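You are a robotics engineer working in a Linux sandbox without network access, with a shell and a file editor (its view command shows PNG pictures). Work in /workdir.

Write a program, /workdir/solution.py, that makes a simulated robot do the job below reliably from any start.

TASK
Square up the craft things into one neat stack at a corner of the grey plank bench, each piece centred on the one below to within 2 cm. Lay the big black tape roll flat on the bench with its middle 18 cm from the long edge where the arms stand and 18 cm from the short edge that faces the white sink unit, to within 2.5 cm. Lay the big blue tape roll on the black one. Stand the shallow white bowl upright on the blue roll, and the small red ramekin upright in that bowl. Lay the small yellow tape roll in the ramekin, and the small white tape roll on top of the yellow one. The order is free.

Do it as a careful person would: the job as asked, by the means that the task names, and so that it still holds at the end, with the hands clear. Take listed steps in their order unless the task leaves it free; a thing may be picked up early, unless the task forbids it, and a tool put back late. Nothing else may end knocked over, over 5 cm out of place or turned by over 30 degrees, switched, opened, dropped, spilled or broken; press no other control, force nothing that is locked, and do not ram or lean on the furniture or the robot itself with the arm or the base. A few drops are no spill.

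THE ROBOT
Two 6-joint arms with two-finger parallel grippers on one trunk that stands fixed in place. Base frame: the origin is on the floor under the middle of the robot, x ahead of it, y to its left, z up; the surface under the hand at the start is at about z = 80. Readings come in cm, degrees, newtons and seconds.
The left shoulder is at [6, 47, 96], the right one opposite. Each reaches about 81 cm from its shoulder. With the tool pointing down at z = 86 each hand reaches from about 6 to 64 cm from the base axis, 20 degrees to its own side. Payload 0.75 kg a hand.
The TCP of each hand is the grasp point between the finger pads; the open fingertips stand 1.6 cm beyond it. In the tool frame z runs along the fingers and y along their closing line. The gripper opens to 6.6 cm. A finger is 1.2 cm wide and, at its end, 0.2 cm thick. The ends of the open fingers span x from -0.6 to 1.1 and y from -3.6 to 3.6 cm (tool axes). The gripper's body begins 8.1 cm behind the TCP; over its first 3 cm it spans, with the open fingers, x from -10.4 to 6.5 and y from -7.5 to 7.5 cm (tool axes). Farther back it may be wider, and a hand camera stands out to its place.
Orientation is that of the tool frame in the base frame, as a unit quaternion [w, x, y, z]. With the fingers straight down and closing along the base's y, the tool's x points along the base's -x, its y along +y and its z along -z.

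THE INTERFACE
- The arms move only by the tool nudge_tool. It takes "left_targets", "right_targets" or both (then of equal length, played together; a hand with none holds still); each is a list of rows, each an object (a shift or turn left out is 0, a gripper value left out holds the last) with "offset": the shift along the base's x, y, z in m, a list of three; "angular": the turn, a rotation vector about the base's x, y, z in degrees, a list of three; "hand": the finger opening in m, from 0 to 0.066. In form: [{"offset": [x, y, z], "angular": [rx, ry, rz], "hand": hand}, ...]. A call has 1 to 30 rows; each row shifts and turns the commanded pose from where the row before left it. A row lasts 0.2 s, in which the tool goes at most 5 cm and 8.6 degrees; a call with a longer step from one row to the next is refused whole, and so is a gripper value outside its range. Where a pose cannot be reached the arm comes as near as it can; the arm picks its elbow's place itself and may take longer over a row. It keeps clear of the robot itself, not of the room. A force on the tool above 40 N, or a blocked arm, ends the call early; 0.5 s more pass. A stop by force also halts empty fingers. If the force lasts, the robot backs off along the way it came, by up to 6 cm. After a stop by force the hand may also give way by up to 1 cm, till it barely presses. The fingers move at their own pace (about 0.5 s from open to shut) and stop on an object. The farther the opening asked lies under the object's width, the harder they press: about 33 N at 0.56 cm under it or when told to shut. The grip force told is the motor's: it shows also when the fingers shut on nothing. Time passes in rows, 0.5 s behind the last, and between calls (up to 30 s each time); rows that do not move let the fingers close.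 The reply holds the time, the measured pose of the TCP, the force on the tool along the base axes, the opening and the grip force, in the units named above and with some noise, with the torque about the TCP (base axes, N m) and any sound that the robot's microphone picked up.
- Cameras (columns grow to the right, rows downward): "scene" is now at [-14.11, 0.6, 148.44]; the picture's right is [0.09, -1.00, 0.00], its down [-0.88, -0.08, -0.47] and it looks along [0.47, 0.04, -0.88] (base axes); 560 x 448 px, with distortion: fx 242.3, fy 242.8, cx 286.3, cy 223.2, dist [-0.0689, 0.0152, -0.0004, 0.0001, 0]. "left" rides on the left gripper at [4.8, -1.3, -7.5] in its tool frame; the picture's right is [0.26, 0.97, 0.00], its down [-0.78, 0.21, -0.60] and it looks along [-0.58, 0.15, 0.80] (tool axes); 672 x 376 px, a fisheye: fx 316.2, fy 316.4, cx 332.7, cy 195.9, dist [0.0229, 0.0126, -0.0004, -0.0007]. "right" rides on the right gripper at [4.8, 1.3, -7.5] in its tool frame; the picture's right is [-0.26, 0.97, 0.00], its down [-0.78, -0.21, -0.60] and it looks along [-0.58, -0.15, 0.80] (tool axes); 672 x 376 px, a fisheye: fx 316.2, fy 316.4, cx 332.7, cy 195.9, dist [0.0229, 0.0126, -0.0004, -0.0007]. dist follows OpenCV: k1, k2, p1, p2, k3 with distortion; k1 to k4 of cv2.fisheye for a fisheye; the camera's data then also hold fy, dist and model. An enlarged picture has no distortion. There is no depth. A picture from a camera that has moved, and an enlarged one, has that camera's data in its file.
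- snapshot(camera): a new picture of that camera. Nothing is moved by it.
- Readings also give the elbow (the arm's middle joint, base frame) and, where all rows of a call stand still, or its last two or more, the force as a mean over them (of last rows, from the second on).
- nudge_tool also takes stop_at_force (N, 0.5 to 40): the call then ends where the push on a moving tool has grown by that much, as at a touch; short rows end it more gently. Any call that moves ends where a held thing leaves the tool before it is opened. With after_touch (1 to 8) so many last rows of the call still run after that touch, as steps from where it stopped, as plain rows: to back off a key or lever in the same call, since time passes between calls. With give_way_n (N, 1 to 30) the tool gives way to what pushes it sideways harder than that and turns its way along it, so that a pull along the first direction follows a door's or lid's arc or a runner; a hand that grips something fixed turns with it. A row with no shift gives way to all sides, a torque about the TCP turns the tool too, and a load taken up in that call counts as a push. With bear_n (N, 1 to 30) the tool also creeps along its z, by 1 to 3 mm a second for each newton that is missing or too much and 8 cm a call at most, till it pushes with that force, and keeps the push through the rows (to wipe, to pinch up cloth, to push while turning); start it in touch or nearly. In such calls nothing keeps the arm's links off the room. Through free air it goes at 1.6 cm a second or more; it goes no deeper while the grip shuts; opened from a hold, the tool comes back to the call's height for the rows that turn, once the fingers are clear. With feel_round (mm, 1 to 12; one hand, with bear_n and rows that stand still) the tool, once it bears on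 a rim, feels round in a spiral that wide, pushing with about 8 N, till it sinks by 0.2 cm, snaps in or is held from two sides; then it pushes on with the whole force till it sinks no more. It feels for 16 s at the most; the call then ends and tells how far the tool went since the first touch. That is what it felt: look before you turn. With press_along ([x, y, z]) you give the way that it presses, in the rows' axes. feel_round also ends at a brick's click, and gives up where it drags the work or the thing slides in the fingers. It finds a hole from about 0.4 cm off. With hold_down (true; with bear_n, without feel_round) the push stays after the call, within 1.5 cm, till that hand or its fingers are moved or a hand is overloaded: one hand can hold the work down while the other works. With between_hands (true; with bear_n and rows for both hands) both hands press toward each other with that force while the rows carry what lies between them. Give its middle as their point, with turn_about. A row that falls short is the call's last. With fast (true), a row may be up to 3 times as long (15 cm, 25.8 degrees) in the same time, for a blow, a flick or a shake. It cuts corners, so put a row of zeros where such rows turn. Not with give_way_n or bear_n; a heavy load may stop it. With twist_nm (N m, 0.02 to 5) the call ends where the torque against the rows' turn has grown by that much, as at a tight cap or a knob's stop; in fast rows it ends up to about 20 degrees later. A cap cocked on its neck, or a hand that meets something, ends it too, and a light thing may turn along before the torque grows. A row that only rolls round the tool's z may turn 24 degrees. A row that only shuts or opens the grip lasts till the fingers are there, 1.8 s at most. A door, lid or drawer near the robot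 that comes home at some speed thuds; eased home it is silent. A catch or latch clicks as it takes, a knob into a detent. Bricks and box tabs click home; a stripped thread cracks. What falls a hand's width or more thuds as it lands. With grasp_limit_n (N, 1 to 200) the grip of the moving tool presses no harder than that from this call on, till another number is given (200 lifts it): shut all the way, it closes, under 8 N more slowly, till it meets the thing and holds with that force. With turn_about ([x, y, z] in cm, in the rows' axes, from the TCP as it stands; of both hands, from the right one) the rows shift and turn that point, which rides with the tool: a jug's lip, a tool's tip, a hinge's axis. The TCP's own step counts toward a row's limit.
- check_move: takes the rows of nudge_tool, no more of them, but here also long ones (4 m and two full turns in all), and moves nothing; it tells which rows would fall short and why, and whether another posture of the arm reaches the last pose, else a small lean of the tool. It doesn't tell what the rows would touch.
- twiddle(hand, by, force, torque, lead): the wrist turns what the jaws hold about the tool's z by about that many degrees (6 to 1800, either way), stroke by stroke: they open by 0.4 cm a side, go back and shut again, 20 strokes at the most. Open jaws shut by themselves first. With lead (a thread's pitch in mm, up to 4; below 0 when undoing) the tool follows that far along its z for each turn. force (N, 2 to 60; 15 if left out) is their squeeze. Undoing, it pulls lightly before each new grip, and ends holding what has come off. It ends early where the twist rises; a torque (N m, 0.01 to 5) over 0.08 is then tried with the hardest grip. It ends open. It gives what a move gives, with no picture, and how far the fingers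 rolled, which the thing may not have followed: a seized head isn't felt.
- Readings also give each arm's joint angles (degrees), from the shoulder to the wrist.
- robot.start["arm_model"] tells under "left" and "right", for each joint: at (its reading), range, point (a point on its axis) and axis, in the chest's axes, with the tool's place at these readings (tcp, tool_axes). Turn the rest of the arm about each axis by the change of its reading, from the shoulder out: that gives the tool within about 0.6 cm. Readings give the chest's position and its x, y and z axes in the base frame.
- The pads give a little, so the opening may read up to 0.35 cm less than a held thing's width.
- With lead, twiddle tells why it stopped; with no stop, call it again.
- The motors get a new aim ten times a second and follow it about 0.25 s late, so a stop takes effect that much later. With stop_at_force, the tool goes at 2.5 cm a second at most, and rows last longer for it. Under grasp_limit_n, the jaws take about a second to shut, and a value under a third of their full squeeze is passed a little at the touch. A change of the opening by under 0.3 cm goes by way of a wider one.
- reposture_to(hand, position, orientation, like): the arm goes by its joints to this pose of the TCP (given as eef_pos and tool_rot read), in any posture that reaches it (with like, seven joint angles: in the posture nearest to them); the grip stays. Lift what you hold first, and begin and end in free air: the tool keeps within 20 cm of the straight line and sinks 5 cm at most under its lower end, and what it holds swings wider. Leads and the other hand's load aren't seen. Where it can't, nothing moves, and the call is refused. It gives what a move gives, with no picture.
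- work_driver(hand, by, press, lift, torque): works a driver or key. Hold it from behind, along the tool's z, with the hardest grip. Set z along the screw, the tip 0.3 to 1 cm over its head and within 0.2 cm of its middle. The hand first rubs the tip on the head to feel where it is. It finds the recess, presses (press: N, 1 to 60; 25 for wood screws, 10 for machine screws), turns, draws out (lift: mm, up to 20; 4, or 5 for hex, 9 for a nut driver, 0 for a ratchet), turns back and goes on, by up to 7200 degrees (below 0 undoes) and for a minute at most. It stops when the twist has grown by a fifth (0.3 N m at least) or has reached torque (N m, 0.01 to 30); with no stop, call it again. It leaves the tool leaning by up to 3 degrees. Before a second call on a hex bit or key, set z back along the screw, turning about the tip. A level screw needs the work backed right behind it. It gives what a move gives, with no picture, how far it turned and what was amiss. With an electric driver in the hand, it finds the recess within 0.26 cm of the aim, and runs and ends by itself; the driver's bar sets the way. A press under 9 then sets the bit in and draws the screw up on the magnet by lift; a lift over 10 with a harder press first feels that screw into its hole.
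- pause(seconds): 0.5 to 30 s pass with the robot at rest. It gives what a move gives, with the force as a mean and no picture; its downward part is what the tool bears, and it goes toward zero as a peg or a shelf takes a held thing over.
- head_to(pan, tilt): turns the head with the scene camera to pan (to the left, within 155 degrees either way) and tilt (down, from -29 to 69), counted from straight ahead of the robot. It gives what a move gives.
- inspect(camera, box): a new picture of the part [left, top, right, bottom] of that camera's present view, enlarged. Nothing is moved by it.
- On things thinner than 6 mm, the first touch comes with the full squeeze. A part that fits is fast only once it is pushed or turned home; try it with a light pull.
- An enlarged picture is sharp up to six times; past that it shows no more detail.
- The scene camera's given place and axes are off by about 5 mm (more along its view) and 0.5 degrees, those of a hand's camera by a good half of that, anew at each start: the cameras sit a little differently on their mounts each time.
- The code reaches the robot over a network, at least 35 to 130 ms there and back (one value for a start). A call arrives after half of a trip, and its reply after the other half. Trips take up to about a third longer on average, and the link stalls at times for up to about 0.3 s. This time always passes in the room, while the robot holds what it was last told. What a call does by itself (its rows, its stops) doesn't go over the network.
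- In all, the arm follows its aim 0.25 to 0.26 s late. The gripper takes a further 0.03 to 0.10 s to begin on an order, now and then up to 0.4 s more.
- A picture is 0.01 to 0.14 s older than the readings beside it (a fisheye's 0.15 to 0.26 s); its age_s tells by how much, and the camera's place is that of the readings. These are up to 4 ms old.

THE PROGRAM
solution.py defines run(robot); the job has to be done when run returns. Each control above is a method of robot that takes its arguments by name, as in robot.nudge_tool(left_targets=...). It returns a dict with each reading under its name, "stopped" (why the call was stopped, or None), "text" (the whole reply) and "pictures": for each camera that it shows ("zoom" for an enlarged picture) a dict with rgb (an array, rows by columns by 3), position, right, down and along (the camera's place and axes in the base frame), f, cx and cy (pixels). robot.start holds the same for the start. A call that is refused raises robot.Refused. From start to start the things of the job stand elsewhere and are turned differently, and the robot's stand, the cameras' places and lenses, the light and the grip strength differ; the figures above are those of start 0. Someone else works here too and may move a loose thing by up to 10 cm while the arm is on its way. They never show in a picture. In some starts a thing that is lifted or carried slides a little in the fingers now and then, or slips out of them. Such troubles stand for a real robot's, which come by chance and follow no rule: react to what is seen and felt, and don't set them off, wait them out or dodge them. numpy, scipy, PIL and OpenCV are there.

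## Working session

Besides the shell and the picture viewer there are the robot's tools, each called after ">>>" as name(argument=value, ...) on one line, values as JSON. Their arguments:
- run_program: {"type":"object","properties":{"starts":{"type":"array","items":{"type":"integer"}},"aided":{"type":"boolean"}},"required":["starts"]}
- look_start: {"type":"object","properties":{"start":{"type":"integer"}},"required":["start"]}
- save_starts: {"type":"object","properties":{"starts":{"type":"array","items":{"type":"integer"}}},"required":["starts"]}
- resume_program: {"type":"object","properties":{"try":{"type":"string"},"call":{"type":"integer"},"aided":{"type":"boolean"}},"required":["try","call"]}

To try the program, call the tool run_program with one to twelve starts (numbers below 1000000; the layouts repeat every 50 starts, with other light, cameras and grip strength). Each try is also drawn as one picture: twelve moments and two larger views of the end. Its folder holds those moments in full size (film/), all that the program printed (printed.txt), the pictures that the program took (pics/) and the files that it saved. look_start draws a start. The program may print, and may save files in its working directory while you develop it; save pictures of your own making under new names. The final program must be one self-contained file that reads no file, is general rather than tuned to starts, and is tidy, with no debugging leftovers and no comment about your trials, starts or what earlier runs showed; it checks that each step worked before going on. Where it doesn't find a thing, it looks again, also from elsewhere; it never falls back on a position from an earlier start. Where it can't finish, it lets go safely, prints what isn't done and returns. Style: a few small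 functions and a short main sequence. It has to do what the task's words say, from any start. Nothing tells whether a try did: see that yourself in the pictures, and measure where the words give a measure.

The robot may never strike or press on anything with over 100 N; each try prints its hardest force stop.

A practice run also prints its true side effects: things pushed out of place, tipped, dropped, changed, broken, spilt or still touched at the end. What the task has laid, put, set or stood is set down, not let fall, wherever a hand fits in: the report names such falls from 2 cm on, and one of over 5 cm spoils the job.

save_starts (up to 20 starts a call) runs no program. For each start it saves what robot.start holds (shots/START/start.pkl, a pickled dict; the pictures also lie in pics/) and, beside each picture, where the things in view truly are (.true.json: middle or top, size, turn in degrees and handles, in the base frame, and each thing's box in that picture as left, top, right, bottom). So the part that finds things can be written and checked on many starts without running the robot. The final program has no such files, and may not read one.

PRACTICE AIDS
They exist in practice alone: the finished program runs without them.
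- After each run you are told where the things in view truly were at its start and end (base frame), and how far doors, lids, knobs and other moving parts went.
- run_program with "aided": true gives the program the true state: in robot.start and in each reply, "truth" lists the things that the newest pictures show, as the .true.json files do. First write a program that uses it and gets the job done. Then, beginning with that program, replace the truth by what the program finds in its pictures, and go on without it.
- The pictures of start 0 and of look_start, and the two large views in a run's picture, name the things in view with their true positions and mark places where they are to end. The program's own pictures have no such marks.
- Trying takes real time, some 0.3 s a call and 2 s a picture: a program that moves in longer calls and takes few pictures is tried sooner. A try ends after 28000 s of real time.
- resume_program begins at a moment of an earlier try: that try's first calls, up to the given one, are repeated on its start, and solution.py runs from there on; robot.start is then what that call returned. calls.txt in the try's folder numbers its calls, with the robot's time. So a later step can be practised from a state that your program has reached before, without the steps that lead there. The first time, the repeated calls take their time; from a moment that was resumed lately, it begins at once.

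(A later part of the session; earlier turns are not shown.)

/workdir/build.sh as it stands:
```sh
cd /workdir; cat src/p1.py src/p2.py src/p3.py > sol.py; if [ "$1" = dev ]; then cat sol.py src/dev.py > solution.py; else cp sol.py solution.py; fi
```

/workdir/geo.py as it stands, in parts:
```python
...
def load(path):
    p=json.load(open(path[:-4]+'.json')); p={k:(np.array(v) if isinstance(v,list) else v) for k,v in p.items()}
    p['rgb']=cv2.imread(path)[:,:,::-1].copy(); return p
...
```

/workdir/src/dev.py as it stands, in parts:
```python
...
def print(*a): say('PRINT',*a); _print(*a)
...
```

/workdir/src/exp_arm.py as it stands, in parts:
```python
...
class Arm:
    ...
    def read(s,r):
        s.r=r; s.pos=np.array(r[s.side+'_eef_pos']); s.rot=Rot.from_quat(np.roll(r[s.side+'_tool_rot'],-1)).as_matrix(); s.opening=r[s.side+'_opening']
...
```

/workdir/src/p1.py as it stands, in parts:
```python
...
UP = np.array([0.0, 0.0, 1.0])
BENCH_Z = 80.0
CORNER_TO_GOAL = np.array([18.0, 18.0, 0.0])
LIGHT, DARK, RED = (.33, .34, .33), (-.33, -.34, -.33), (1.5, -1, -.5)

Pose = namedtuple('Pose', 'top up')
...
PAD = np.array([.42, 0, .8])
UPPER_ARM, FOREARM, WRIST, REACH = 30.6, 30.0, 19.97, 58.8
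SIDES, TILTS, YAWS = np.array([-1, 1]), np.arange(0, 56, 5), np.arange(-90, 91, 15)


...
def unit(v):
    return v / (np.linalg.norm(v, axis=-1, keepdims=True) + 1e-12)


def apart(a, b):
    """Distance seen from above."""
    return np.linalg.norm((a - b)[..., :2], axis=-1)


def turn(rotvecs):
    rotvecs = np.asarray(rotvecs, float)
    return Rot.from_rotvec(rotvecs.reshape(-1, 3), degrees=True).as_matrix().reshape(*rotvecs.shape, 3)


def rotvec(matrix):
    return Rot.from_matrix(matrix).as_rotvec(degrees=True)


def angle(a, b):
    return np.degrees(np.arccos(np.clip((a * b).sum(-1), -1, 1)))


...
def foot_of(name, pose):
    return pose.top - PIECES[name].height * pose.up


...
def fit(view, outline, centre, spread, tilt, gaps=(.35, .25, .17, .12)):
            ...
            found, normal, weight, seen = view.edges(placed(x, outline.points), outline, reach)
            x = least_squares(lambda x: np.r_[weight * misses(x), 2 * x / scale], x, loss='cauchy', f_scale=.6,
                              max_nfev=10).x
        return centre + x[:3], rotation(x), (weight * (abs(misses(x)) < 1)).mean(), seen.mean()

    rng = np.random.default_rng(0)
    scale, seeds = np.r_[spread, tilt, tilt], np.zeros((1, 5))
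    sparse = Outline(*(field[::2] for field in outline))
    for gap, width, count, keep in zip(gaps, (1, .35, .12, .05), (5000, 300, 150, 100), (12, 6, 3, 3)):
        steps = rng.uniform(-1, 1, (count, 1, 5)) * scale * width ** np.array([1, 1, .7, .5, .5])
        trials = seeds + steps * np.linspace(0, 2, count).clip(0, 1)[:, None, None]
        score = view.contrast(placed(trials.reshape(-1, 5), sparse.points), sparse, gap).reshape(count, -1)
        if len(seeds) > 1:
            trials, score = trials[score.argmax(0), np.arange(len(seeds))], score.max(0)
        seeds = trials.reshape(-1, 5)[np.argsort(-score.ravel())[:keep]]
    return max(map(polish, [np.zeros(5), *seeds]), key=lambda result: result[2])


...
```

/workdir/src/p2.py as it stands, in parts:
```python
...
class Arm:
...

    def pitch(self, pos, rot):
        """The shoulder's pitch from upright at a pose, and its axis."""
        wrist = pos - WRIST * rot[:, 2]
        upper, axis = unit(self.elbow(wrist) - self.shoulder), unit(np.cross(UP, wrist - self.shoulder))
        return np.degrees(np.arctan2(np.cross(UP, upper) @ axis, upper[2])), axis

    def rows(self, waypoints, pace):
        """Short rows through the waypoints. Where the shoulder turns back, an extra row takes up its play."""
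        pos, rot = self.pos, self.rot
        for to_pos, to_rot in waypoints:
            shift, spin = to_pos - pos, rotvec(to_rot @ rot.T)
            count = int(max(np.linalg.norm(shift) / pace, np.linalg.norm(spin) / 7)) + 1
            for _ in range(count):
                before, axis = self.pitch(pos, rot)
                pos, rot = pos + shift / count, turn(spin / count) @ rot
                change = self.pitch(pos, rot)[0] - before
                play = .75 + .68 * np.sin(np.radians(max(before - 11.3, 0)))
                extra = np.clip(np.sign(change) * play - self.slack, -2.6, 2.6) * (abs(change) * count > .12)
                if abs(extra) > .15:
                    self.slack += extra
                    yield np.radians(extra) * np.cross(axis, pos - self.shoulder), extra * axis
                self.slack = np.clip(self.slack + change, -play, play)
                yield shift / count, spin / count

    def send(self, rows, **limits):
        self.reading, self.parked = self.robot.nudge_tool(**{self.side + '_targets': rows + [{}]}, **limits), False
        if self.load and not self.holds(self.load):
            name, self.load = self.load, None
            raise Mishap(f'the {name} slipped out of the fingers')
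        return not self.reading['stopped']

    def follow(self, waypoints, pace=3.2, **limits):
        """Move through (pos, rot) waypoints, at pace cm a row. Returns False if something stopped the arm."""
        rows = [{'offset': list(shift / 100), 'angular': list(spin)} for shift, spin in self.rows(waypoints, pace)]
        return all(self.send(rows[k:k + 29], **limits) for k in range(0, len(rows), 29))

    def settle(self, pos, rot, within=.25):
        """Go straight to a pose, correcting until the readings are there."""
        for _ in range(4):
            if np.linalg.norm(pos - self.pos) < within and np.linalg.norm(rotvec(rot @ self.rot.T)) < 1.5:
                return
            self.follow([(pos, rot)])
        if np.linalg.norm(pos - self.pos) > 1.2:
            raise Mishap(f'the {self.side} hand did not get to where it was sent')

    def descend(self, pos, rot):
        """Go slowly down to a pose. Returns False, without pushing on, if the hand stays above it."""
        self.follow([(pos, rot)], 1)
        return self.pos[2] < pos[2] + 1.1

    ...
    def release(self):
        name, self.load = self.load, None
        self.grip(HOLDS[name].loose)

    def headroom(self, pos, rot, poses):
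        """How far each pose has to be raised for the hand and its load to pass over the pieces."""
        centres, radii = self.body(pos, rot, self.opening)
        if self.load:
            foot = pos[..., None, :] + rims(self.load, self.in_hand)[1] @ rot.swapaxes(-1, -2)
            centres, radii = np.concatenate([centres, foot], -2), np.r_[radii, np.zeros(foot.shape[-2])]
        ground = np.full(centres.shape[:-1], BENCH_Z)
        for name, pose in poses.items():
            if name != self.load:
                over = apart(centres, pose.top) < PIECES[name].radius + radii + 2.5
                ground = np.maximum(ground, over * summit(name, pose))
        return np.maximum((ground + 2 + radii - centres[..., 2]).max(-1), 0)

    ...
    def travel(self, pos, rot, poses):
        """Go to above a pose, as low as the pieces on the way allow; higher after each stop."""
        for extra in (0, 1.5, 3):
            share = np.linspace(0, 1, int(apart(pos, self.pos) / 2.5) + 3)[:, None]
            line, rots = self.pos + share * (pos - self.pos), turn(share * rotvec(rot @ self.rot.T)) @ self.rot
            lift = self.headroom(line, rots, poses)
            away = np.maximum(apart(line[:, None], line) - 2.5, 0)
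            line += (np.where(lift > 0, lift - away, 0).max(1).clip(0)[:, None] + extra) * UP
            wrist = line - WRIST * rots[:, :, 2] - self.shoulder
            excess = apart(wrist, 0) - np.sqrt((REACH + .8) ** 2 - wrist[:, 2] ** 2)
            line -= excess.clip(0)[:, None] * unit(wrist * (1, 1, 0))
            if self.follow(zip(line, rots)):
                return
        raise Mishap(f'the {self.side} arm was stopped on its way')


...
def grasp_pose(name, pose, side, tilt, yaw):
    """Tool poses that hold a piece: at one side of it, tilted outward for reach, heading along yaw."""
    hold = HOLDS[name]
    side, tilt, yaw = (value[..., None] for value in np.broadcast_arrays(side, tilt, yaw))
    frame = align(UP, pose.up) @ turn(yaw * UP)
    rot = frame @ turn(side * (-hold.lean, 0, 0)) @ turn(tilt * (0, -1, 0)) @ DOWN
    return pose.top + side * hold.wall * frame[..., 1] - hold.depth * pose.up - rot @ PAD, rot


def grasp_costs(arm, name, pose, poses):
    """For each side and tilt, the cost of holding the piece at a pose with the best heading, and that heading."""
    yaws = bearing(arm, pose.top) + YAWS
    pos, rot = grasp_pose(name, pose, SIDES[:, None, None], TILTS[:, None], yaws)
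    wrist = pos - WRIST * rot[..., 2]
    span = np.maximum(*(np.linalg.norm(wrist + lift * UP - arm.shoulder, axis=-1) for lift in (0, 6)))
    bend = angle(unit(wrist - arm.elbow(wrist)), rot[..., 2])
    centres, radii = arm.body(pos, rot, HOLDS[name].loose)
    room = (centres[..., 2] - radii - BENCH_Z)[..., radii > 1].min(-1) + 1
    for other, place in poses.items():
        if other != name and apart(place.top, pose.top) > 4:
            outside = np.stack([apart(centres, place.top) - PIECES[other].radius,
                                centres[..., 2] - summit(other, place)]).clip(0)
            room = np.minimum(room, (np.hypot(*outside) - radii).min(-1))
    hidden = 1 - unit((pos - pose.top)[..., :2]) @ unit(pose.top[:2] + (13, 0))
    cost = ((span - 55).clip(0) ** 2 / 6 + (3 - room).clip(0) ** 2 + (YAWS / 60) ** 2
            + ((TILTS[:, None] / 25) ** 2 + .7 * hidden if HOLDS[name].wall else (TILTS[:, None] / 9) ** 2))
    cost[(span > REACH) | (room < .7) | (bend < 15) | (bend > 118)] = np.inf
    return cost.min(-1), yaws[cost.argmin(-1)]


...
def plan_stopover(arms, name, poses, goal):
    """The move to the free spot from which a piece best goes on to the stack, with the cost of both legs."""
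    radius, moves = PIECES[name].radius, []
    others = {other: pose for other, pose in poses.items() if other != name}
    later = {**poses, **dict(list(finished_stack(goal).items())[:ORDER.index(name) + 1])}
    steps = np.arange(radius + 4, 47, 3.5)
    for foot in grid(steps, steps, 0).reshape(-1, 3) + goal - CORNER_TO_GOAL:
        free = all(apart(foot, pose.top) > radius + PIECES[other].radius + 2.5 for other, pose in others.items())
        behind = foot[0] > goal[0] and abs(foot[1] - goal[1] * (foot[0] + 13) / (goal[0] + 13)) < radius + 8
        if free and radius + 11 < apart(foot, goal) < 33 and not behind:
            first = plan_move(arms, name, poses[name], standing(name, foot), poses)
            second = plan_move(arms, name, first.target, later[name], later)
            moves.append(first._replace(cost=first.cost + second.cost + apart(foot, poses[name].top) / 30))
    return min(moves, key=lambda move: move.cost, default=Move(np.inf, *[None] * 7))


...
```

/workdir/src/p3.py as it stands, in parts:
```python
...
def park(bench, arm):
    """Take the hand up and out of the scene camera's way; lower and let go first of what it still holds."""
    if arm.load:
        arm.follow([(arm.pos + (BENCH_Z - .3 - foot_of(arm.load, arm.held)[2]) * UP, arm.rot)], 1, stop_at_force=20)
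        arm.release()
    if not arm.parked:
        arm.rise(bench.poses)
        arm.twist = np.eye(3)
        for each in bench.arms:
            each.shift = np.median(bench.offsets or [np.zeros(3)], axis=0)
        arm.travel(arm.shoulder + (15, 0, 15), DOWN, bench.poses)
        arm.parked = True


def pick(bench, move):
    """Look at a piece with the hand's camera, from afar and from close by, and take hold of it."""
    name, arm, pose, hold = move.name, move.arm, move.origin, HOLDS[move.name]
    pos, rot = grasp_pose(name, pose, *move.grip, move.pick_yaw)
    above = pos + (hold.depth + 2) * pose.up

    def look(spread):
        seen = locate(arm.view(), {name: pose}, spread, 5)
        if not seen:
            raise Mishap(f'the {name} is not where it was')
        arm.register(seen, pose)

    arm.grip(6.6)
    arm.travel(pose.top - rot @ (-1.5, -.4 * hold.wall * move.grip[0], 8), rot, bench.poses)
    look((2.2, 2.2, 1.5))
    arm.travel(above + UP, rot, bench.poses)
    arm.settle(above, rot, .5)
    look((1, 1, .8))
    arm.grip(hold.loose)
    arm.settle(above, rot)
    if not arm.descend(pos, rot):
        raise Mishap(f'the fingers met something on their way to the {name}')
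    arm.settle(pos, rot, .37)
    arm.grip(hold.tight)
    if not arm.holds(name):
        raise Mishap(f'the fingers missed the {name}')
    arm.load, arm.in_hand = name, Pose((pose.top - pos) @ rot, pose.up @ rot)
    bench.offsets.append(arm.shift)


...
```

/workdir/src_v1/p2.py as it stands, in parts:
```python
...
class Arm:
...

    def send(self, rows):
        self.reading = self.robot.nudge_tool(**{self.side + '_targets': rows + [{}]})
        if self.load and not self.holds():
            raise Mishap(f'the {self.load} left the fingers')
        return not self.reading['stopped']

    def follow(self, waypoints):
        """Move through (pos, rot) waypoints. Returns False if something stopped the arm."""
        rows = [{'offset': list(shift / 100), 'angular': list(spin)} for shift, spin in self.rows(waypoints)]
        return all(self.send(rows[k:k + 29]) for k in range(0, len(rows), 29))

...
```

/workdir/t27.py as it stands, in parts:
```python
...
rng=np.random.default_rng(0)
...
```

```bash
cd /workdir && ls runs | tail -15 && cat t20.py t8.py t27.py u.py && grep -v "^ *[0-9]*    #" runs/020_start244/log.txt | tail -30
```

```text
018_start229
018_start230
019_start203
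020_start231
020_start232
020_start234
020_start235
020_start236
020_start237
020_start238
020_start239
020_start241
020_start242
020_start243
020_start244
from u import *
M=pickle.load(open('runs/%s/mot.pkl'%sys.argv[1],'rb')); lo,hi=int(sys.argv[2]),int(sys.argv[3])
for m in M:
    if lo<=m['n']<=hi:
        r=m['r']; s=m['side']
        sh=np.array([6,47 if s=='left' else -47,96]); p=np.array(r[s+'_eef_pos'])
        R=Rot.from_quat(np.roll(r[s+'_tool_rot'],-1)).as_matrix(); w=p-WRIST*R[:,2]
        extra=[l for l in r['text'].split('\n') if not l.startswith(('left_','right_','chest','head','t:'))]
        print(m['n'],m['who'],'t%.1f'%m['t'],p,np.array(r[s+'_joint angles']),'span %.1f'%np.linalg.norm(w-sh),extra)
        if str(m['n']) in sys.argv[4:]: print(np.array([list(np.array(x.get('offset',(0,0,0)))*100)+list(x.get('angular',(0,0,0))) for x in m['rows']]))
from sol import *
import sol,pickle,json,glob,time,sys
from lib import things
np.set_printoptions(suppress=True,linewidth=200,precision=2)
N={'black':'black roll','blue':'blue roll','bowl':'bowl','ramekin':'ramekin','yellow':'yellow roll','white':'white roll'}
class R: pass
R.start=pickle.load(open('shots/0/start.pkl','rb')); arms=[Arm(R,'left'),Arm(R,'right')]
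GY={13:-15,29:-15,33:-25,47:-25}
def layout(s):
    tr=sum([json.load(open(f))['things'] for f in glob.glob(f'shots/{s}/pics/*.true.json')],[]); b=[t for t in tr if t['name']=='bench top']
    return {N[k]:Pose(c,UP) for k,c in things(tr).items()},np.r_[np.array(b[0]['top'][:2])-[24.25,62],80] if b else np.array([38.,GY[s],80])
def span(m,pose,yaw):
    pos,rot=grasp_pose(m.name,pose,*m.grip,yaw); w=pos-WRIST*rot[:,2]
    return max(np.linalg.norm(w+l*UP-m.arm.shoulder) for l in(0,6))
if __name__=='__main__':
  if len(sys.argv)>1: sol.REACH=float(sys.argv[1])
  for s in range(50):
    b=Bench(R,arms); b.poses,b.goal=layout(s); out=[]; t=time.time(); mn=min((p.top-b.goal)[0] for p in b.poses.values())
    for k in range(14):
        if b.built()==6: break
        try: m=next_move(b)
        except Mishap as e: out.append(str(e)); break
        sp=max(span(m,m.origin,m.pick_yaw),span(m,m.target,m.place_yaw))
        out.append('%s%s%d%s%s'%(m.name[:3],m.arm.side[0].upper(),m.grip[1],'*' if apart(m.target.top,b.goal)>5 else '','(%.1f)'%sp if sp>58 else '')); b.poses[m.name]=m.target
    print(s,b.goal[:2].round(),'%.0f'%mn,' '.join(out))
from t8 import *
import collections
rng=np.random.default_rng(0)
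cases=[]
for s in range(50):
    poses,goal=layout(s)
    for name in ('blue roll','bowl','ramekin'):
        for k in range(10):
            a=rng.uniform(0,6.28); d=rng.uniform(5,9.5)*np.array([np.cos(a),np.sin(a),0]); p=Pose(poses[name].top+d,UP)
            if p.top[1]-PIECES[name].radius<goal[1]-18 or any(o!=name and apart(q.top,p.top)<PIECES[o].radius+PIECES[name].radius+1 for o,q in poses.items() if ORDER.index(o)>ORDER.index(name)): continue
            st={**poses,**dict(list(finished_stack(goal).items())[:ORDER.index(name)]),name:p}
            cases.append((name,p,st))
for reach,top in ((58.8,55),(59.7,55),(59.7,65),(59.7,75)):
    sol.REACH=reach; sol.TILTS=np.arange(0,top+1,5); C=collections.Counter(); far=collections.defaultdict(list)
    for name,p,st in cases:
        c=min(grasp_costs(a,name,p,st)[0].min() for a in arms); C[name,'n']+=1; C[name,'bad']+=c==np.inf
        if c==np.inf: far[name].append(min(apart(p.top,a.shoulder) for a in arms))
    print(reach,top,{n:'%d/%d'%(C[n,'bad'],C[n,'n']) for n in ('blue roll','bowl','ramekin')},{k:np.percentile(v,[0,20,50,100]).round(1).tolist() for k,v in far.items()})
import json,glob,pickle,sys,os
import numpy as np,cv2
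from PIL import Image
import sol
from sol import *
np.set_printoptions(suppress=True,linewidth=200,precision=2)
def loadpic(path):
    d=json.load(open(path[:-4]+'.json')); d={k:(np.array(v) if isinstance(v,list) else v) for k,v in d.items()}
    d['rgb']=np.array(Image.open(path).convert('RGB')); return d
def sheet(ims,cols,name='m.png',w=None):
    if w: ims=[cv2.resize(i,(w,int(i.shape[0]*w/i.shape[1])),interpolation=cv2.INTER_AREA) for i in ims]
    H=max(i.shape[0] for i in ims);W=max(i.shape[1] for i in ims)
    out=np.zeros((H*((len(ims)+cols-1)//cols),W*cols,3),np.uint8)
    for k,i in enumerate(ims): out[k//cols*H:k//cols*H+i.shape[0],k%cols*W:k%cols*W+i.shape[1]]=i
    Image.fromarray(out).save(name)
def viewof(e):
    if e['cam']['rgb'].ndim<3: e['cam']['rgb']=cv2.imdecode(e['cam']['rgb'],1)
    v=View(e['cam'],e['eye']); v.axes=e['axes']
    v.free=np.unpackbits(e['free'])[:v.free.size].reshape(v.free.shape).astype(np.float32); return v
def dots(img,v,pts,col,r=0):
    for p in v.project(pts).reshape(-1,2):
        if abs(p).max()<5000: cv2.circle(img,(int(round(p[0])),int(round(p[1]))),r,col,-1)
def show(e,fitres=None,scale=1):
    v=viewof(e); img=np.ascontiguousarray(e['cam']['rgb']).copy()
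    G={k:Pose(*p) for k,p in e['guesses'].items()}; g=list(G.values())[-1]
    o=np.vstack([piece_outline(k,p,v.eye).points for k,p in G.items()])
    f=fitres or e['fit']
    dots(img,v,o,(255,0,255),1); dots(img,v,f[0]+(o-g.top)@f[1].T,(0,255,0),1)
    return img
def logs(pat='runs/01[4-9]_start*'):
    for d in sorted(glob.glob(pat)):
        if os.path.exists(d+'/log.pkl'): yield d,pickle.load(open(d+'/log.pkl','rb'))
TN={'black roll':'duct tape','blue roll':'masking tape','bowl':'shallow bowl','ramekin':'ramekin','yellow roll':'insulating tape','white roll':'insulating tape'}
def truetop(e,name,near):
    c=[t for t in e['cam'].get('truth') or [] if t['name']==TN[name] and 'centre' in t]
    if not c: return None,None
    t=min(c,key=lambda t:np.linalg.norm(np.array(t['centre'])+PIECES[name].height/2*UP-near))
    return np.array(t['centre'])+PIECES[name].height/2*UP,t['tilt']
 287       c141 travel 18 cmd [ 22.91  26.2  -15.89] miss [ 0.09 -0.36 -0.6 ] F [-10.5, -8.1, -0.7] o 2.46
 288       c143 rise 3 cmd [-0.03 -0.02  1.99] miss [ 0.2   0.19 -0.24] F [1.6, -0.1, -9.4] o 2.46
 292       c144 travel 17 cmd [-22.93 -26.14  14.07] miss [0.11 0.32 1.74] F [1.8, 2.3, -7.3] o 2.46
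 292 built 3 goal [ 39.27 -14.68  80.  ] whi[ 51.6 -22.9  81.9] yel[47.8 21.3 81.9] ram[72.7 -6.4 84.6] bow[ 39.5 -15.   91.6] blu[ 39.4 -14.5  87.2] bla[ 39.5 -14.7  84.8]
 292 PRINT Looking again: no arm can take the ramekin to the stack.
 314       c153 travel 28 cmd [ 24.21 -51.77 -17.52] miss [ 0.49  0.23 -0.71] F [6.4, -6.9, 6.2] o 3.4
 315       c155 rise 2 cmd [0.  0.  0.7] miss [-0.04 -0.05 -0.05] F [-17.2, 23.9, -6.8] o 3.4
 321       c156 travel 27 cmd [-24.24  51.88  16.9 ] miss [ 0.13 -0.11  3.39] F [2.3, 0.3, -7.6] o 3.4
 338       c157 travel 18 cmd [ 22.94  26.   -16.11] miss [ 0.24 -0.41 -0.51] F [-10.1, -7.0, -1.5] o 2.46
 340       c159 rise 3 cmd [-0.03 -0.02  1.99] miss [ 0.02  0.17 -0.2 ] F [1.7, 0.8, -8.9] o 2.46
 344       c160 travel 17 cmd [-22.9  -26.07  13.94] miss [0.13 0.27 1.72] F [1.9, 2.4, -8.0] o 2.46
 344 built 3 goal [ 39.27 -14.68  80.  ] whi[ 51.6 -22.8  81.9] yel[47.8 21.3 81.9] ram[72.7 -6.4 84.6] bow[ 39.5 -15.   91.6] blu[ 39.4 -14.5  87.2] bla[ 39.5 -14.7  84.8]
 344 PRINT Looking again: no arm can take the ramekin to the stack.
 363       c169 travel 28 cmd [ 24.09 -51.91 -17.74] miss [ 0.13  0.38 -0.88] F [-17.9, 23.8, -5.7] o 3.4
 364       c171 rise 2 cmd [0.  0.  0.7] miss [ 0.1  -0.15  0.04] F [-18.4, 26.0, -7.0] o 3.4
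 370       c172 travel 27 cmd [-24.02  51.82  16.95] miss [ 0.16 -0.11  3.46] F [2.2, -0.5, -7.4] o 3.4
 386       c173 travel 18 cmd [ 22.92  26.05 -16.09] miss [-0.11 -0.41 -0.64] F [-10.0, -7.6, -1.3] o 2.46
 388       c175 rise 3 cmd [-0.03 -0.02  1.98] miss [ 0.01  0.04 -0.2 ] F [1.2, 1.3, -8.8] o 2.46
 392       c176 travel 17 cmd [-22.54 -25.94  14.07] miss [0.49 0.44 1.47] F [0.8, 2.2, -7.5] o 2.46
 392 built 3 goal [ 39.27 -14.68  80.  ] whi[ 51.6 -22.8  81.9] yel[47.8 21.3 81.9] ram[72.7 -6.4 84.6] bow[ 39.5 -15.   91.6] blu[ 39.4 -14.6  87.2] bla[ 39.5 -14.7  84.8]
 392 PRINT Looking again: no arm can take the ramekin to the stack.
 412       c185 travel 28 cmd [ 24.06 -51.92 -17.81] miss [ 0.22  0.09 -1.  ] F [4.5, -5.8, 6.1] o 3.4
 414       c187 rise 2 cmd [0.  0.  0.7] miss [ 0.01 -0.07 -0.07] F [-17.9, 24.8, -6.9] o 3.4
 420       c188 travel 27 cmd [-24.01  52.03  17.2 ] miss [ 0.05 -0.06  3.56] F [1.8, -1.9, -8.1] o 3.4
 435       c189 travel 18 cmd [ 22.56  25.88 -15.85] miss [-0.17 -0.67 -0.33] F [-10.6, -8.4, -0.2] o 2.46
 437       c191 rise 3 cmd [-0.03 -0.02  1.97] miss [ 0.29  0.29 -0.1 ] F [-0.3, -0.6, -8.2] o 2.46
 441       c192 travel 17 cmd [-22.76 -25.93  13.66] miss [0.26 0.16 1.2 ] F [1.9, 2.4, -8.0] o 2.46
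 441 PRINT Not in place: ramekin, yellow roll, white roll.
 441 PRINT blaR30 bluR25 bowL35 ramR35
 441 END goal [ 39.27 -14.68  80.  ] whi[ 51.7 -22.9  81.9] yel[47.8 21.3 81.9] ram[72.7 -6.4 84.6] bow[ 39.5 -15.   91.6] blu[ 39.4 -14.6  87.1] bla[ 39.5 -14.7  84.8]
```

```bash
cd /workdir && cat t26.py && python t26.py 2>&1 | tail -30
```

```text
from u import *
import re
for f in sorted(glob.glob('runs/*/mot.pkl')):
    if '019_' in f or '020_start238' in f or '020_start242' in f: continue
    for m in pickle.load(open(f,'rb')):
        l=[l for l in m['r']['text'].split('\n') if 'out of reach' in l]
        if l: print(f[5:18],m['n'],m['stage'],m['who'],len(m['rows']),np.array(m['r'][m['side']+'_eef_pos'])-m['goal'],l[0][55:150])
016_start10/m 166 place travel 20 [ 0.77  0.33 -0.05] n: row 19 (row 19: the arm is stretched; short by 0.5 cm and 0.0 degrees)
016_start10/m 168 place settle 3 [-0.13  0.06  0.84] n: row 2 (row 2: the arm is stretched; short by 0.9 cm and 1.0 degrees)
016_start10/m 170 place settle 3 [-0.22  0.01  0.9 ] n: row 1 (row 1: the arm is stretched; short by 1.0 cm and 1.0 degrees)
016_start10/m 180 place rise 3 [ 0.1  -0.18 -3.51] n: row 2 (row 2: the arm is stretched; short by 0.6 cm and 0.0 degrees)
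016_start10/m 207 place travel 20 [ 0.43  0.63 -0.08] n: row 19 (row 19: the arm is stretched; short by 0.5 cm and 0.0 degrees)
016_start10/m 211 place settle 3 [-0.03 -0.52  1.15] n: row 1 (row 1: the arm is stretched; short by 1.0 cm and 1.0 degrees)
016_start11/m 208 pick travel 9 [ 0.34  2.26 -0.26] n: row 5 (row 5: the arm is stretched; short by 0.5 cm and 0.0 degrees)
016_start11/m 209 pick settle 3 [-3.76  3.73  2.61] n: row 1 (row 1: the arm is stretched; short by 2.8 cm and 1.0 degrees)
016_start11/m 210 pick settle 3 [-3.81  3.65  2.58] n: row 1 (row 1: the arm is stretched; short by 2.9 cm and 1.0 degrees)
016_start11/m 211 pick settle 3 [-3.8   3.63  2.38] n: row 1 (row 1: the arm is stretched; short by 3.0 cm and 1.0 degrees)
016_start11/m 212 pick settle 3 [-3.78  3.55  2.27] n: row 1 (row 1: the arm is stretched; short by 2.8 cm and 1.0 degrees)
016_start11/m 214 park rise 2 [-0.11 -0.01 -0.28] n: row 1 (row 1: the arm is stretched; short by 0.4 cm and 0.0 degrees)
016_start11/m 246 pick travel 10 [-2.64 -4.39 -0.99] n: row 6 (row 6: the arm is stretched; short by 1.4 cm and 1.0 degrees)
016_start11/m 247 pick settle 4 [-5.23 -2.7   5.44] n: row 1 (row 1: the arm is stretched; short by 1.7 cm and 0.0 degrees)
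016_start11/m 248 pick settle 4 [-4.75 -2.23  4.72] n: row 1 (row 1: the arm is stretched; short by 1.9 cm and 1.0 degrees)
016_start11/m 249 pick settle 4 [-4.6  -2.07  4.46] n: row 1 (row 1: the arm is stretched; short by 1.9 cm and 1.0 degrees)
016_start11/m 250 pick settle 4 [-4.53 -1.99  4.29] n: row 1 (row 1: the arm is stretched; short by 2.0 cm and 1.0 degrees)
016_start11/m 252 park rise 3 [-0.11  0.07 -3.78] n: row 1 (row 1: the arm is stretched; short by 1.6 cm and 0.0 degrees)
016_start11/m 317 pick travel 10 [-2.62 -5.02  0.16] n: row 6 (row 6: the arm is stretched; short by 1.6 cm and 0.0 degrees)
016_start11/m 318 pick settle 4 [-5.96 -3.07  5.19] n: row 1 (row 1: the arm is stretched; short by 2.2 cm and 0.0 degrees)
016_start11/m 319 pick settle 4 [-5.74 -2.73  4.75] n: row 1 (row 1: the arm is stretched; short by 2.2 cm and 1.0 degrees)
016_start11/m 320 pick settle 4 [-5.45 -2.46  4.29] n: row 1 (row 1: the arm is stretched; short by 2.2 cm and 1.0 degrees)
016_start11/m 321 pick settle 4 [-5.33 -2.38  4.08] n: row 1 (row 1: the arm is stretched; short by 2.1 cm and 0.0 degrees)
016_start11/m 323 park rise 2 [ 0.01  0.01 -2.07] n: row 1 (row 1: the arm is stretched; short by 1.9 cm and 0.0 degrees)
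016_start11/m 344 pick travel 9 [-2.19 -3.07  0.25] n: row 5 (row 5: the arm is stretched; short by 1.3 cm and 1.0 degrees)
016_start11/m 345 pick settle 4 [-6.22 -1.25  5.79] n: row 1 (row 1: the arm is stretched; short by 2.7 cm and 1.0 degrees)
016_start11/m 346 pick settle 4 [-6.01 -1.1   4.71] n: row 1 (row 1: the arm is stretched; short by 2.5 cm and 1.0 degrees)
016_start11/m 347 pick settle 4 [-5.93 -1.03  4.58] n: row 1 (row 1: the arm is stretched; short by 2.3 cm and 1.0 degrees)
016_start11/m 348 pick settle 4 [-5.82 -0.98  4.46] n: row 1 (row 1: the arm is stretched; short by 2.4 cm and 1.0 degrees)
016_start11/m 350 park rise 2 [-0.13  0.08 -1.18] n: row 1 (row 1: the arm is stretched; short by 0.8 cm and 0.0 degrees)
```

```bash
cd /workdir && cp -r src src_v3 && python - <<'E'
from u import *
ok=[];bad=[]
for f in sorted(glob.glob('runs/*/mot.pkl')):
    for m in pickle.load(open(f,'rb')):
        r=m['r']; s=m['side']
        sh=np.array([6,47 if s=='left' else -47,96]); p=np.array(r[s+'_eef_pos'])
        R=Rot.from_quat(np.roll(r[s+'_tool_rot'],-1)).as_matrix(); sp=np.linalg.norm(p-WRIST*R[:,2]-sh)
        l=[l for l in r['text'].split('\n') if 'out of reach' in l]
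        (bad if l else ok).append(sp)
        if l: ex=r['text'],r['stopped'],list(r)
print(np.sort(ok)[-30:]); print(np.sort(bad)); print(ex)
E
```

```text
[60.   60.01 60.01 60.02 60.04 60.05 60.09 60.11 60.15 60.16 60.17 60.2  60.2  60.26 60.33 60.4  60.41 60.44 60.45 60.48 60.53 60.53 60.53 60.54 60.55 60.57 60.58 60.58 60.58 60.58]
[60.43 60.44 60.45 60.46 60.48 60.49 60.49 60.51 60.52 60.52 60.53 60.53 60.54 60.54 60.54 60.54 60.54 60.55 60.55 60.55 60.55 60.55 60.55 60.55 60.56 60.56 60.56 60.56 60.56 60.57 60.58 60.58 60.58
 60.58 60.58 60.59 60.6 ]
("t: 240.5\nleft_eef_pos: [50.79, -2.13, 93.59]\nleft_tool_rot: [0.174, 0.522, 0.822, -0.147]\nleft_force: [1.7, -0.3, -7.3]\nleft_moment: [0.34, 0.21, -0.09]\nleft_opening: 2.46\nleft_finger_force: 0.0\nleft_joint angles: [44.0, 64.1, 0.0, 11.0, 12.4, 81.7, -20.2]\nleft_elbow: [27.36, 26.6, 103.8]\nleft hand out of reach, approached as far as the arm can: row 1 (row 1: the arm is stretched; short by 1.9 cm and 0.0 degrees)\nright_eef_pos: [21.6, -46.55, 112.68]\nright_tool_rot: [0.021, 0.003, 1.0, 0.001]\nright_force: [1.3, 1.3, 1.3]\nright_moment: [-0.03, 0.01, -0.01]\nright_opening: 0.0\nright_finger_force: 18.8\nright_joint angles: [1.6, -37.9, 0.0, 109.9, 0.0, 105.7, 1.8]\nright_elbow: [-7.64, -47.48, 123.38]\nleft joints allow a turn about the tool's z of: [150.0, -190.0]\nchest position: [0.0, 0.01, 95.99]\nchest axes: [[1.0, 0.0, 0.0], [0.0, 1.0, 0.0], [0.0, 0.0, 1.0]]\nhead pan, tilt: [0.1, 50.0]\nstops so far: 2, the hardest at 40 N", None, ['stopped', 'text', 't', 'left_eef_pos', 'left_tool_rot', 'left_force', 'left_moment', 'left_opening', 'left_finger_force', 'left_joint angles', 'left_elbow', 'left hand out of reach, approached as far as the arm can', 'right_eef_pos', 'right_tool_rot', 'right_force', 'right_moment',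 'right_opening', 'right_finger_force', 'right_joint angles', 'right_elbow', "left joints allow a turn about the tool's z of", 'chest position', 'chest axes', 'head pan, tilt', 'stops so far'])
```

```bash
cd /workdir && python - <<'E'
import re
def sub(path, a, b):
    s=open(path).read(); assert s.count(a)==1,(path,a,s.count(a)); open(path,'w').write(s.replace(a,b))
p1,p2,p3='src/p1.py','src/p2.py','src/p3.py'
# 1 fit
sub(p1,'''(5000, 300, 150, 100), (12, 6, 3, 3)):
        steps = rng.uniform(-1, 1, (count, 1, 5)) * scale * width ** np.array([1, 1, .7, .5, .5])
''','''(5000, 300, 150, 100), (24, 12, 8, 6)):
        steps = rng.uniform(-1, 1, (count, 1, 5)) * scale * width ** np.array([1, 1, .7, .5, .5])
        steps[..., 3:] *= rng.uniform(0, 1, (count, 1, 1))
''')
sub(p1,'''UPPER_ARM, FOREARM, WRIST, REACH = 30.6, 30.0, 19.97, 58.8
SIDES, TILTS, YAWS = np.array([-1, 1]), np.arange(0, 56, 5), np.arange(-90, 91, 15)
''','''UPPER_ARM, FOREARM, WRIST, REACH = 30.6, 30.0, 19.97, 60.0
SIDES, TILTS, YAWS = np.array([-1, 1]), np.arange(0, 66, 5), np.arange(-90, 91, 15)
''')
sub(p1,'''CORNER_TO_GOAL = np.array([18.0, 18.0, 0.0])
''','''CORNER_TO_GOAL = np.array([18.0, 18.0, 0.0])
UNDER_HEAD = np.array([-13.0, 0.0, BENCH_Z])
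''')
# 2 reach
sub(p2,'''    def pitch(self, pos, rot):''','''    def lean(self, pos, rot):
        """The orientation, tilted outward as far as the wrist needs it to get there, by 12 degrees at most."""
        axis, line = self.twist.T @ rot[:, 2], pos - self.shoulder
        most = np.arccos(np.clip((line @ line + WRIST ** 2 - REACH ** 2) / (2 * WRIST * np.linalg.norm(line)), -1, 1))
        return turn(unit(np.cross(axis, line)) * np.clip(angle(axis, unit(line)) - np.degrees(most), 0, 12)) @ rot

    def pitch(self, pos, rot):''')
sub(p2,'''spin = to_pos - pos, rotvec(to_rot @ rot.T)''','''spin = to_pos - pos, rotvec(self.lean(to_pos, to_rot) @ rot.T)''')
sub(p2,'''        return not self.reading['stopped']
''','''        return not self.reading['stopped'] and 'out of reach' not in self.reading['text']
''')
sub(p2,'''        """Go straight to a pose, correcting until the readings are there."""
        for _ in range(4):
            if np.linalg.norm(pos - self.pos) < within and np.linalg.norm(rotvec(rot @ self.rot.T)) < 1.5:
                return
            self.follow([(pos, rot)])
''','''        """Go straight to a pose close by, correcting until the readings are there."""
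        rot = self.lean(pos, rot)
        for _ in range(4):
            there = np.linalg.norm(pos - self.pos) < within and np.linalg.norm(rotvec(rot @ self.rot.T)) < 1.5
            if there or apart(pos, self.pos) > 6:
                break
            self.follow([(pos, rot)])
''')
sub(p2,'''            wrist = line - WRIST * rots[:, :, 2] - self.shoulder
            excess = apart(wrist, 0) - np.sqrt((REACH + .8) ** 2 - wrist[:, 2] ** 2)
            line -= excess.clip(0)[:, None] * unit(wrist * (1, 1, 0))
''','')
# 3 park
sub(p2,'''    def headroom(self, pos, rot, poses):''','''    def put_down(self):
        """Lower the load step by step until the bench or something on it bears it, and let go."""
        pos, rot, height = self.pos, self.rot, foot_of(self.load, self.held)[2] - BENCH_Z
        for depth in np.linspace(0, height + .2, int(max(height, 0) / 2) + 2)[1:]:
            if not any(self.descend(pos - depth * UP, rot) for _ in range(2)):
                break
        self.release()

    def headroom(self, pos, rot, poses):''')
sub(p3,'''        arm.follow([(arm.pos + (BENCH_Z - .3 - foot_of(arm.load, arm.held)[2]) * UP, arm.rot)], 1, stop_at_force=20)
        arm.release()
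''','''        arm.put_down()
''')
sub(p2,'''    def send(self, rows, **limits):
        self.reading, self.parked = self.robot.nudge_tool(**{self.side + '_targets': rows + [{}]}, **limits), False
''','''    def send(self, rows):
        self.reading, self.parked = self.robot.nudge_tool(**{self.side + '_targets': rows + [{}]}), False
''')
sub(p2,'pace=3.2, **limits)','pace=3.2)')
sub(p2,'rows[k:k + 29], **limits)','rows[k:k + 29])')
# 4 hover
sub(p3,'''    above = pos + (hold.depth + 2) * pose.up
''','''    rim = max(other.top[2] for other in bench.poses.values() if apart(other.top, pose.top) < 4)
    above = pos + (hold.depth + 2 + rim - pose.top[2]) * pose.up
''')
# 5 far reach
sub(p2,'''    return pose.top + side * hold.wall * frame[..., 1] - hold.depth * pose.up - rot @ PAD, rot
''','''    depth = np.minimum(hold.depth, (68 - tilt) / 16)
    return pose.top + side * hold.wall * frame[..., 1] - depth * pose.up - rot @ PAD, rot
''')
sub(p2,'''    hidden = 1 - unit((pos - pose.top)[..., :2]) @ unit(pose.top[:2] + (13, 0))
    cost = ((span - 55).clip(0) ** 2 / 6 + (3 - room).clip(0) ** 2 + (YAWS / 60) ** 2
''','''    hidden = 1 - unit((pos - pose.top)[..., :2]) @ unit((pose.top - UNDER_HEAD)[:2])
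    cost = ((span - 55).clip(0) ** 2 / 6 + 8 * (span - 58.6).clip(0) + (3 - room).clip(0) ** 2 + (YAWS / 60) ** 2
''')
sub(p2,'(span > REACH) |','(span > REACH - .2) |')
sub(p2,'''        behind = foot[0] > goal[0] and abs(foot[1] - goal[1] * (foot[0] + 13) / (goal[0] + 13)) < radius + 8
''','''        behind = foot[0] > goal[0] and abs(np.cross(unit(goal - UNDER_HEAD), foot - goal)[2]) < radius + 8
''')
E
bash build.sh dev && python t8.py && sed -i 's/^for reach,top in .*/for reach,top in ((59.0,55),(60,65),(60,70)):/' t27.py && python t27.py
```

```text
0 [ 38. -10.] -5 blaR10 bluR5 bowL20 ramR30 yelL0* yelR0 whiR5
1 [38.  0.] -15 blaL10 bluR20 whiR0* bowL10 ramL45 yelL10 whiR10(58.3)
2 [ 38. -25.] -12 blaR0 bluR15 whiR0* bowR35 ramR35(58.0) yelR5(58.2) whiR0
3 [ 38. -15.] -10 blaR0 bluR10 bowL30 ramR40 yelL0* yelR0 whiR0
4 [38.  0.] -7 blaL10 bluR15 bowL10 ramL30 yelL10 whiR10(58.3)
5 [43. -5.] -13 blaR20 bluR20 whiR0* bowL30 ramL40(58.3) yelL5* yelR10 whiR10
6 [ 38. -25.] -10 blaR0 bluR5 bowR20 ramR40 yelR0 whiR5
7 [38.  0.] -8 blaL10 bluR15 bowL10 ramL25(58.3) yelL10 whiR10(58.3)
8 [38.  0.] -13 blaL10 bluR15 bowL10 ramL20 yelL10 whiR10(58.3)
9 [ 38. -10.] -11 blaR15 bluR25 bowL20 ramR30(58.1) yelL0* yelR0 whiR0
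10 [38. -5.] -8 blaL15 bluR10 bowL20 ramL40 yelL5* yelR5 whiR10
11 [38. -5.] -3 blaL15 bluR35 bowL5 ramL35 yelL5* yelR5 whiR5
12 [ 38. -10.] -10 blaR0 bluR5 bowL20 ramR30 yelL0* yelR0 whiR5
13 [ 38. -15.] -10 blaR0 bluR0 bowR30 ramR35(58.0) yelL0* yelR0 whiR5
14 [38. -5.] -7 blaL15 bluR25 whiR0* bowL15 ramL35 yelL5* yelR5 whiR5
15 [38. -5.] -5 blaL15 bluR10 whiR0* bowL5 ramL35 yelL5* yelR5 whiR5
16 [ 38. -10.] -12 blaR5 bluR25 bowL20 ramR25(58.0) yelL0* yelR0 whiR0
17 [ 38. -15.] -11 blaR0 bluR15 whiR0* bowL35 ramR30 yelL0* yelR5(58.4) whiR0
18 [38. -5.] -10 blaL15 bluR25 bowL20 ramL30 yelL5* yelR5 whiR10
19 [43. -5.] -10 blaL25 bluR35 bowL20 ramL35 yelL5* yelR10 whiR10
20 [ 38. -10.] -8 blaR0 bluR20 bowL20 ramR35 yelL0* yelR0 whiR5
21 [ 38. -15.] -8 blaR5 bluR5 bowL30 ramR40 yelL0* yelR0 whiR0
22 [38. -5.] -8 blaR10 bluR20 bowL15 ramL25 yelL5* yelR5 whiR10
23 [38. -5.] -8 blaR5 bluR10 bowL5 ramR40(58.0) yelL5* yelR5 whiR5
24 [38.  5.] -10 blaL0 bluR20 whiR0* bowL5 ramL40 yelL5 whiL5
25 [38. -5.] -5 blaL15 bluR15 whiR0* bowL15 ramR45 yelL5* yelR5 whiR5
26 [38.  0.] -13 blaL10 bluR15 bowL10 ramL40 yelL10 whiR10(58.3)
27 [38. -5.] -5 blaL15 bluR15 whiR0* bowL15 ramL25 yelL5* yelR5 whiR5
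28 [ 38. -15.] -4 blaR0 bluR0 whiR0* bowL35 ramR35 yelL0* yelR5(58.4) whiR0
29 [ 38. -15.] -10 blaR0 bluR0 whiR0* bowR10 ramR40(58.2) yelL0* yelR5(58.3) whiR0
30 [ 38. -10.] -7 blaR0 bluR20 whiR0* bowL20 ramR20 yelL0* yelR15 whiR0
31 [ 38. -15.] -7 blaR5 bluR10 bowL35 ramR40 yelL0* yelR0 whiR5
32 [ 43. -10.] -8 blaR5 bluR35 bowL25 ramR30(58.5) yelL0* yelR5 whiR10
33 [ 38. -25.] 1 blaR10 bluR10 bowL10* bowR5 ramR40 yelL0* yelR0 whiR0
34 [ 38. -15.] -4 blaR5 bluR25 bowL35 ramR30 yelL0* yelR0 whiR0
35 [ 38. -15.] -10 blaR0 bluR20 bowL35 ramR40 yelL0* yelR0 whiR0
36 [38. -5.] -13 blaR10 bluR15 whiR0* bowL5 ramR30 yelL5* yelR5 whiR5
37 [38.  0.] -13 blaL10 bluR15 bowL10 ramL40 yelL10 whiR10(58.3)
38 [ 38. -10.] -10 blaR15 bluR25 bowL25 ramR20 yelL0* yelR0 whiR0
39 [ 38. -10.] -12 blaR0 bluR20 bowL20 ramR30 yelL0* yelR0 whiR0
40 [43.  0.] -7 blaL15 bluR40 bowL10 ramL35(58.6) yelL15(58.5) whiR20
41 [38.  0.] -2 blaL10 bluR20 whiR0* bowL10 ramL35 yelL10 whiR10(58.3)
42 [38. -5.] -15 blaL15 bluR40 whiR0* bowL15 ramR25 yelL5* yelR5 whiR5
43 [ 38. -15.] -1 blaR0 bluR10 bowL30 ramR35 yelL0* yelR0 whiR10
44 [ 38. -15.] 1 blaR30 bluR25 bowL35 ramR35 yelL0* yelR0 whiR0
45 [ 38. -15.] -6 blaR10 bluR10 bowL30 ramR40 yelL0* yelR0 whiR5
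46 [ 38. -10.] -10 blaR5 bluR15 bowL35 ramR35 yelL0* yelR0 whiR5
47 [ 38. -25.] -2 blaR0 bluR0 bowL20* bowR10 ramR40 yelR5(58.5) whiR0
48 [43. -5.] -9 blaL20 bluR40 ramL35* whiR0* bowL30 ramL30 yelL5* yelR10 whiR10
49 [38. -5.] -8 blaR0 bluR25 whiR0* bowL15 ramR40 yelL5* yelR5 whiR5
59.0 55 {'blue roll': '9/233', 'bowl': '1/448', 'ramekin': '54/500'} {'ramekin': [57.2, 76.0, 76.8, 79.5], 'blue roll': [76.1, 76.3, 76.9, 78.8], 'bowl': [78.8, 78.8, 78.8, 78.8]}
60 65 {'blue roll': '0/233', 'bowl': '0/448', 'ramekin': '6/500'} {'ramekin': [57.2, 78.8, 79.1, 79.5]}
60 70 {'blue roll': '0/233', 'bowl': '0/448', 'ramekin': '2/500'} {'ramekin': [57.2, 61.7, 68.3, 79.5]}
```

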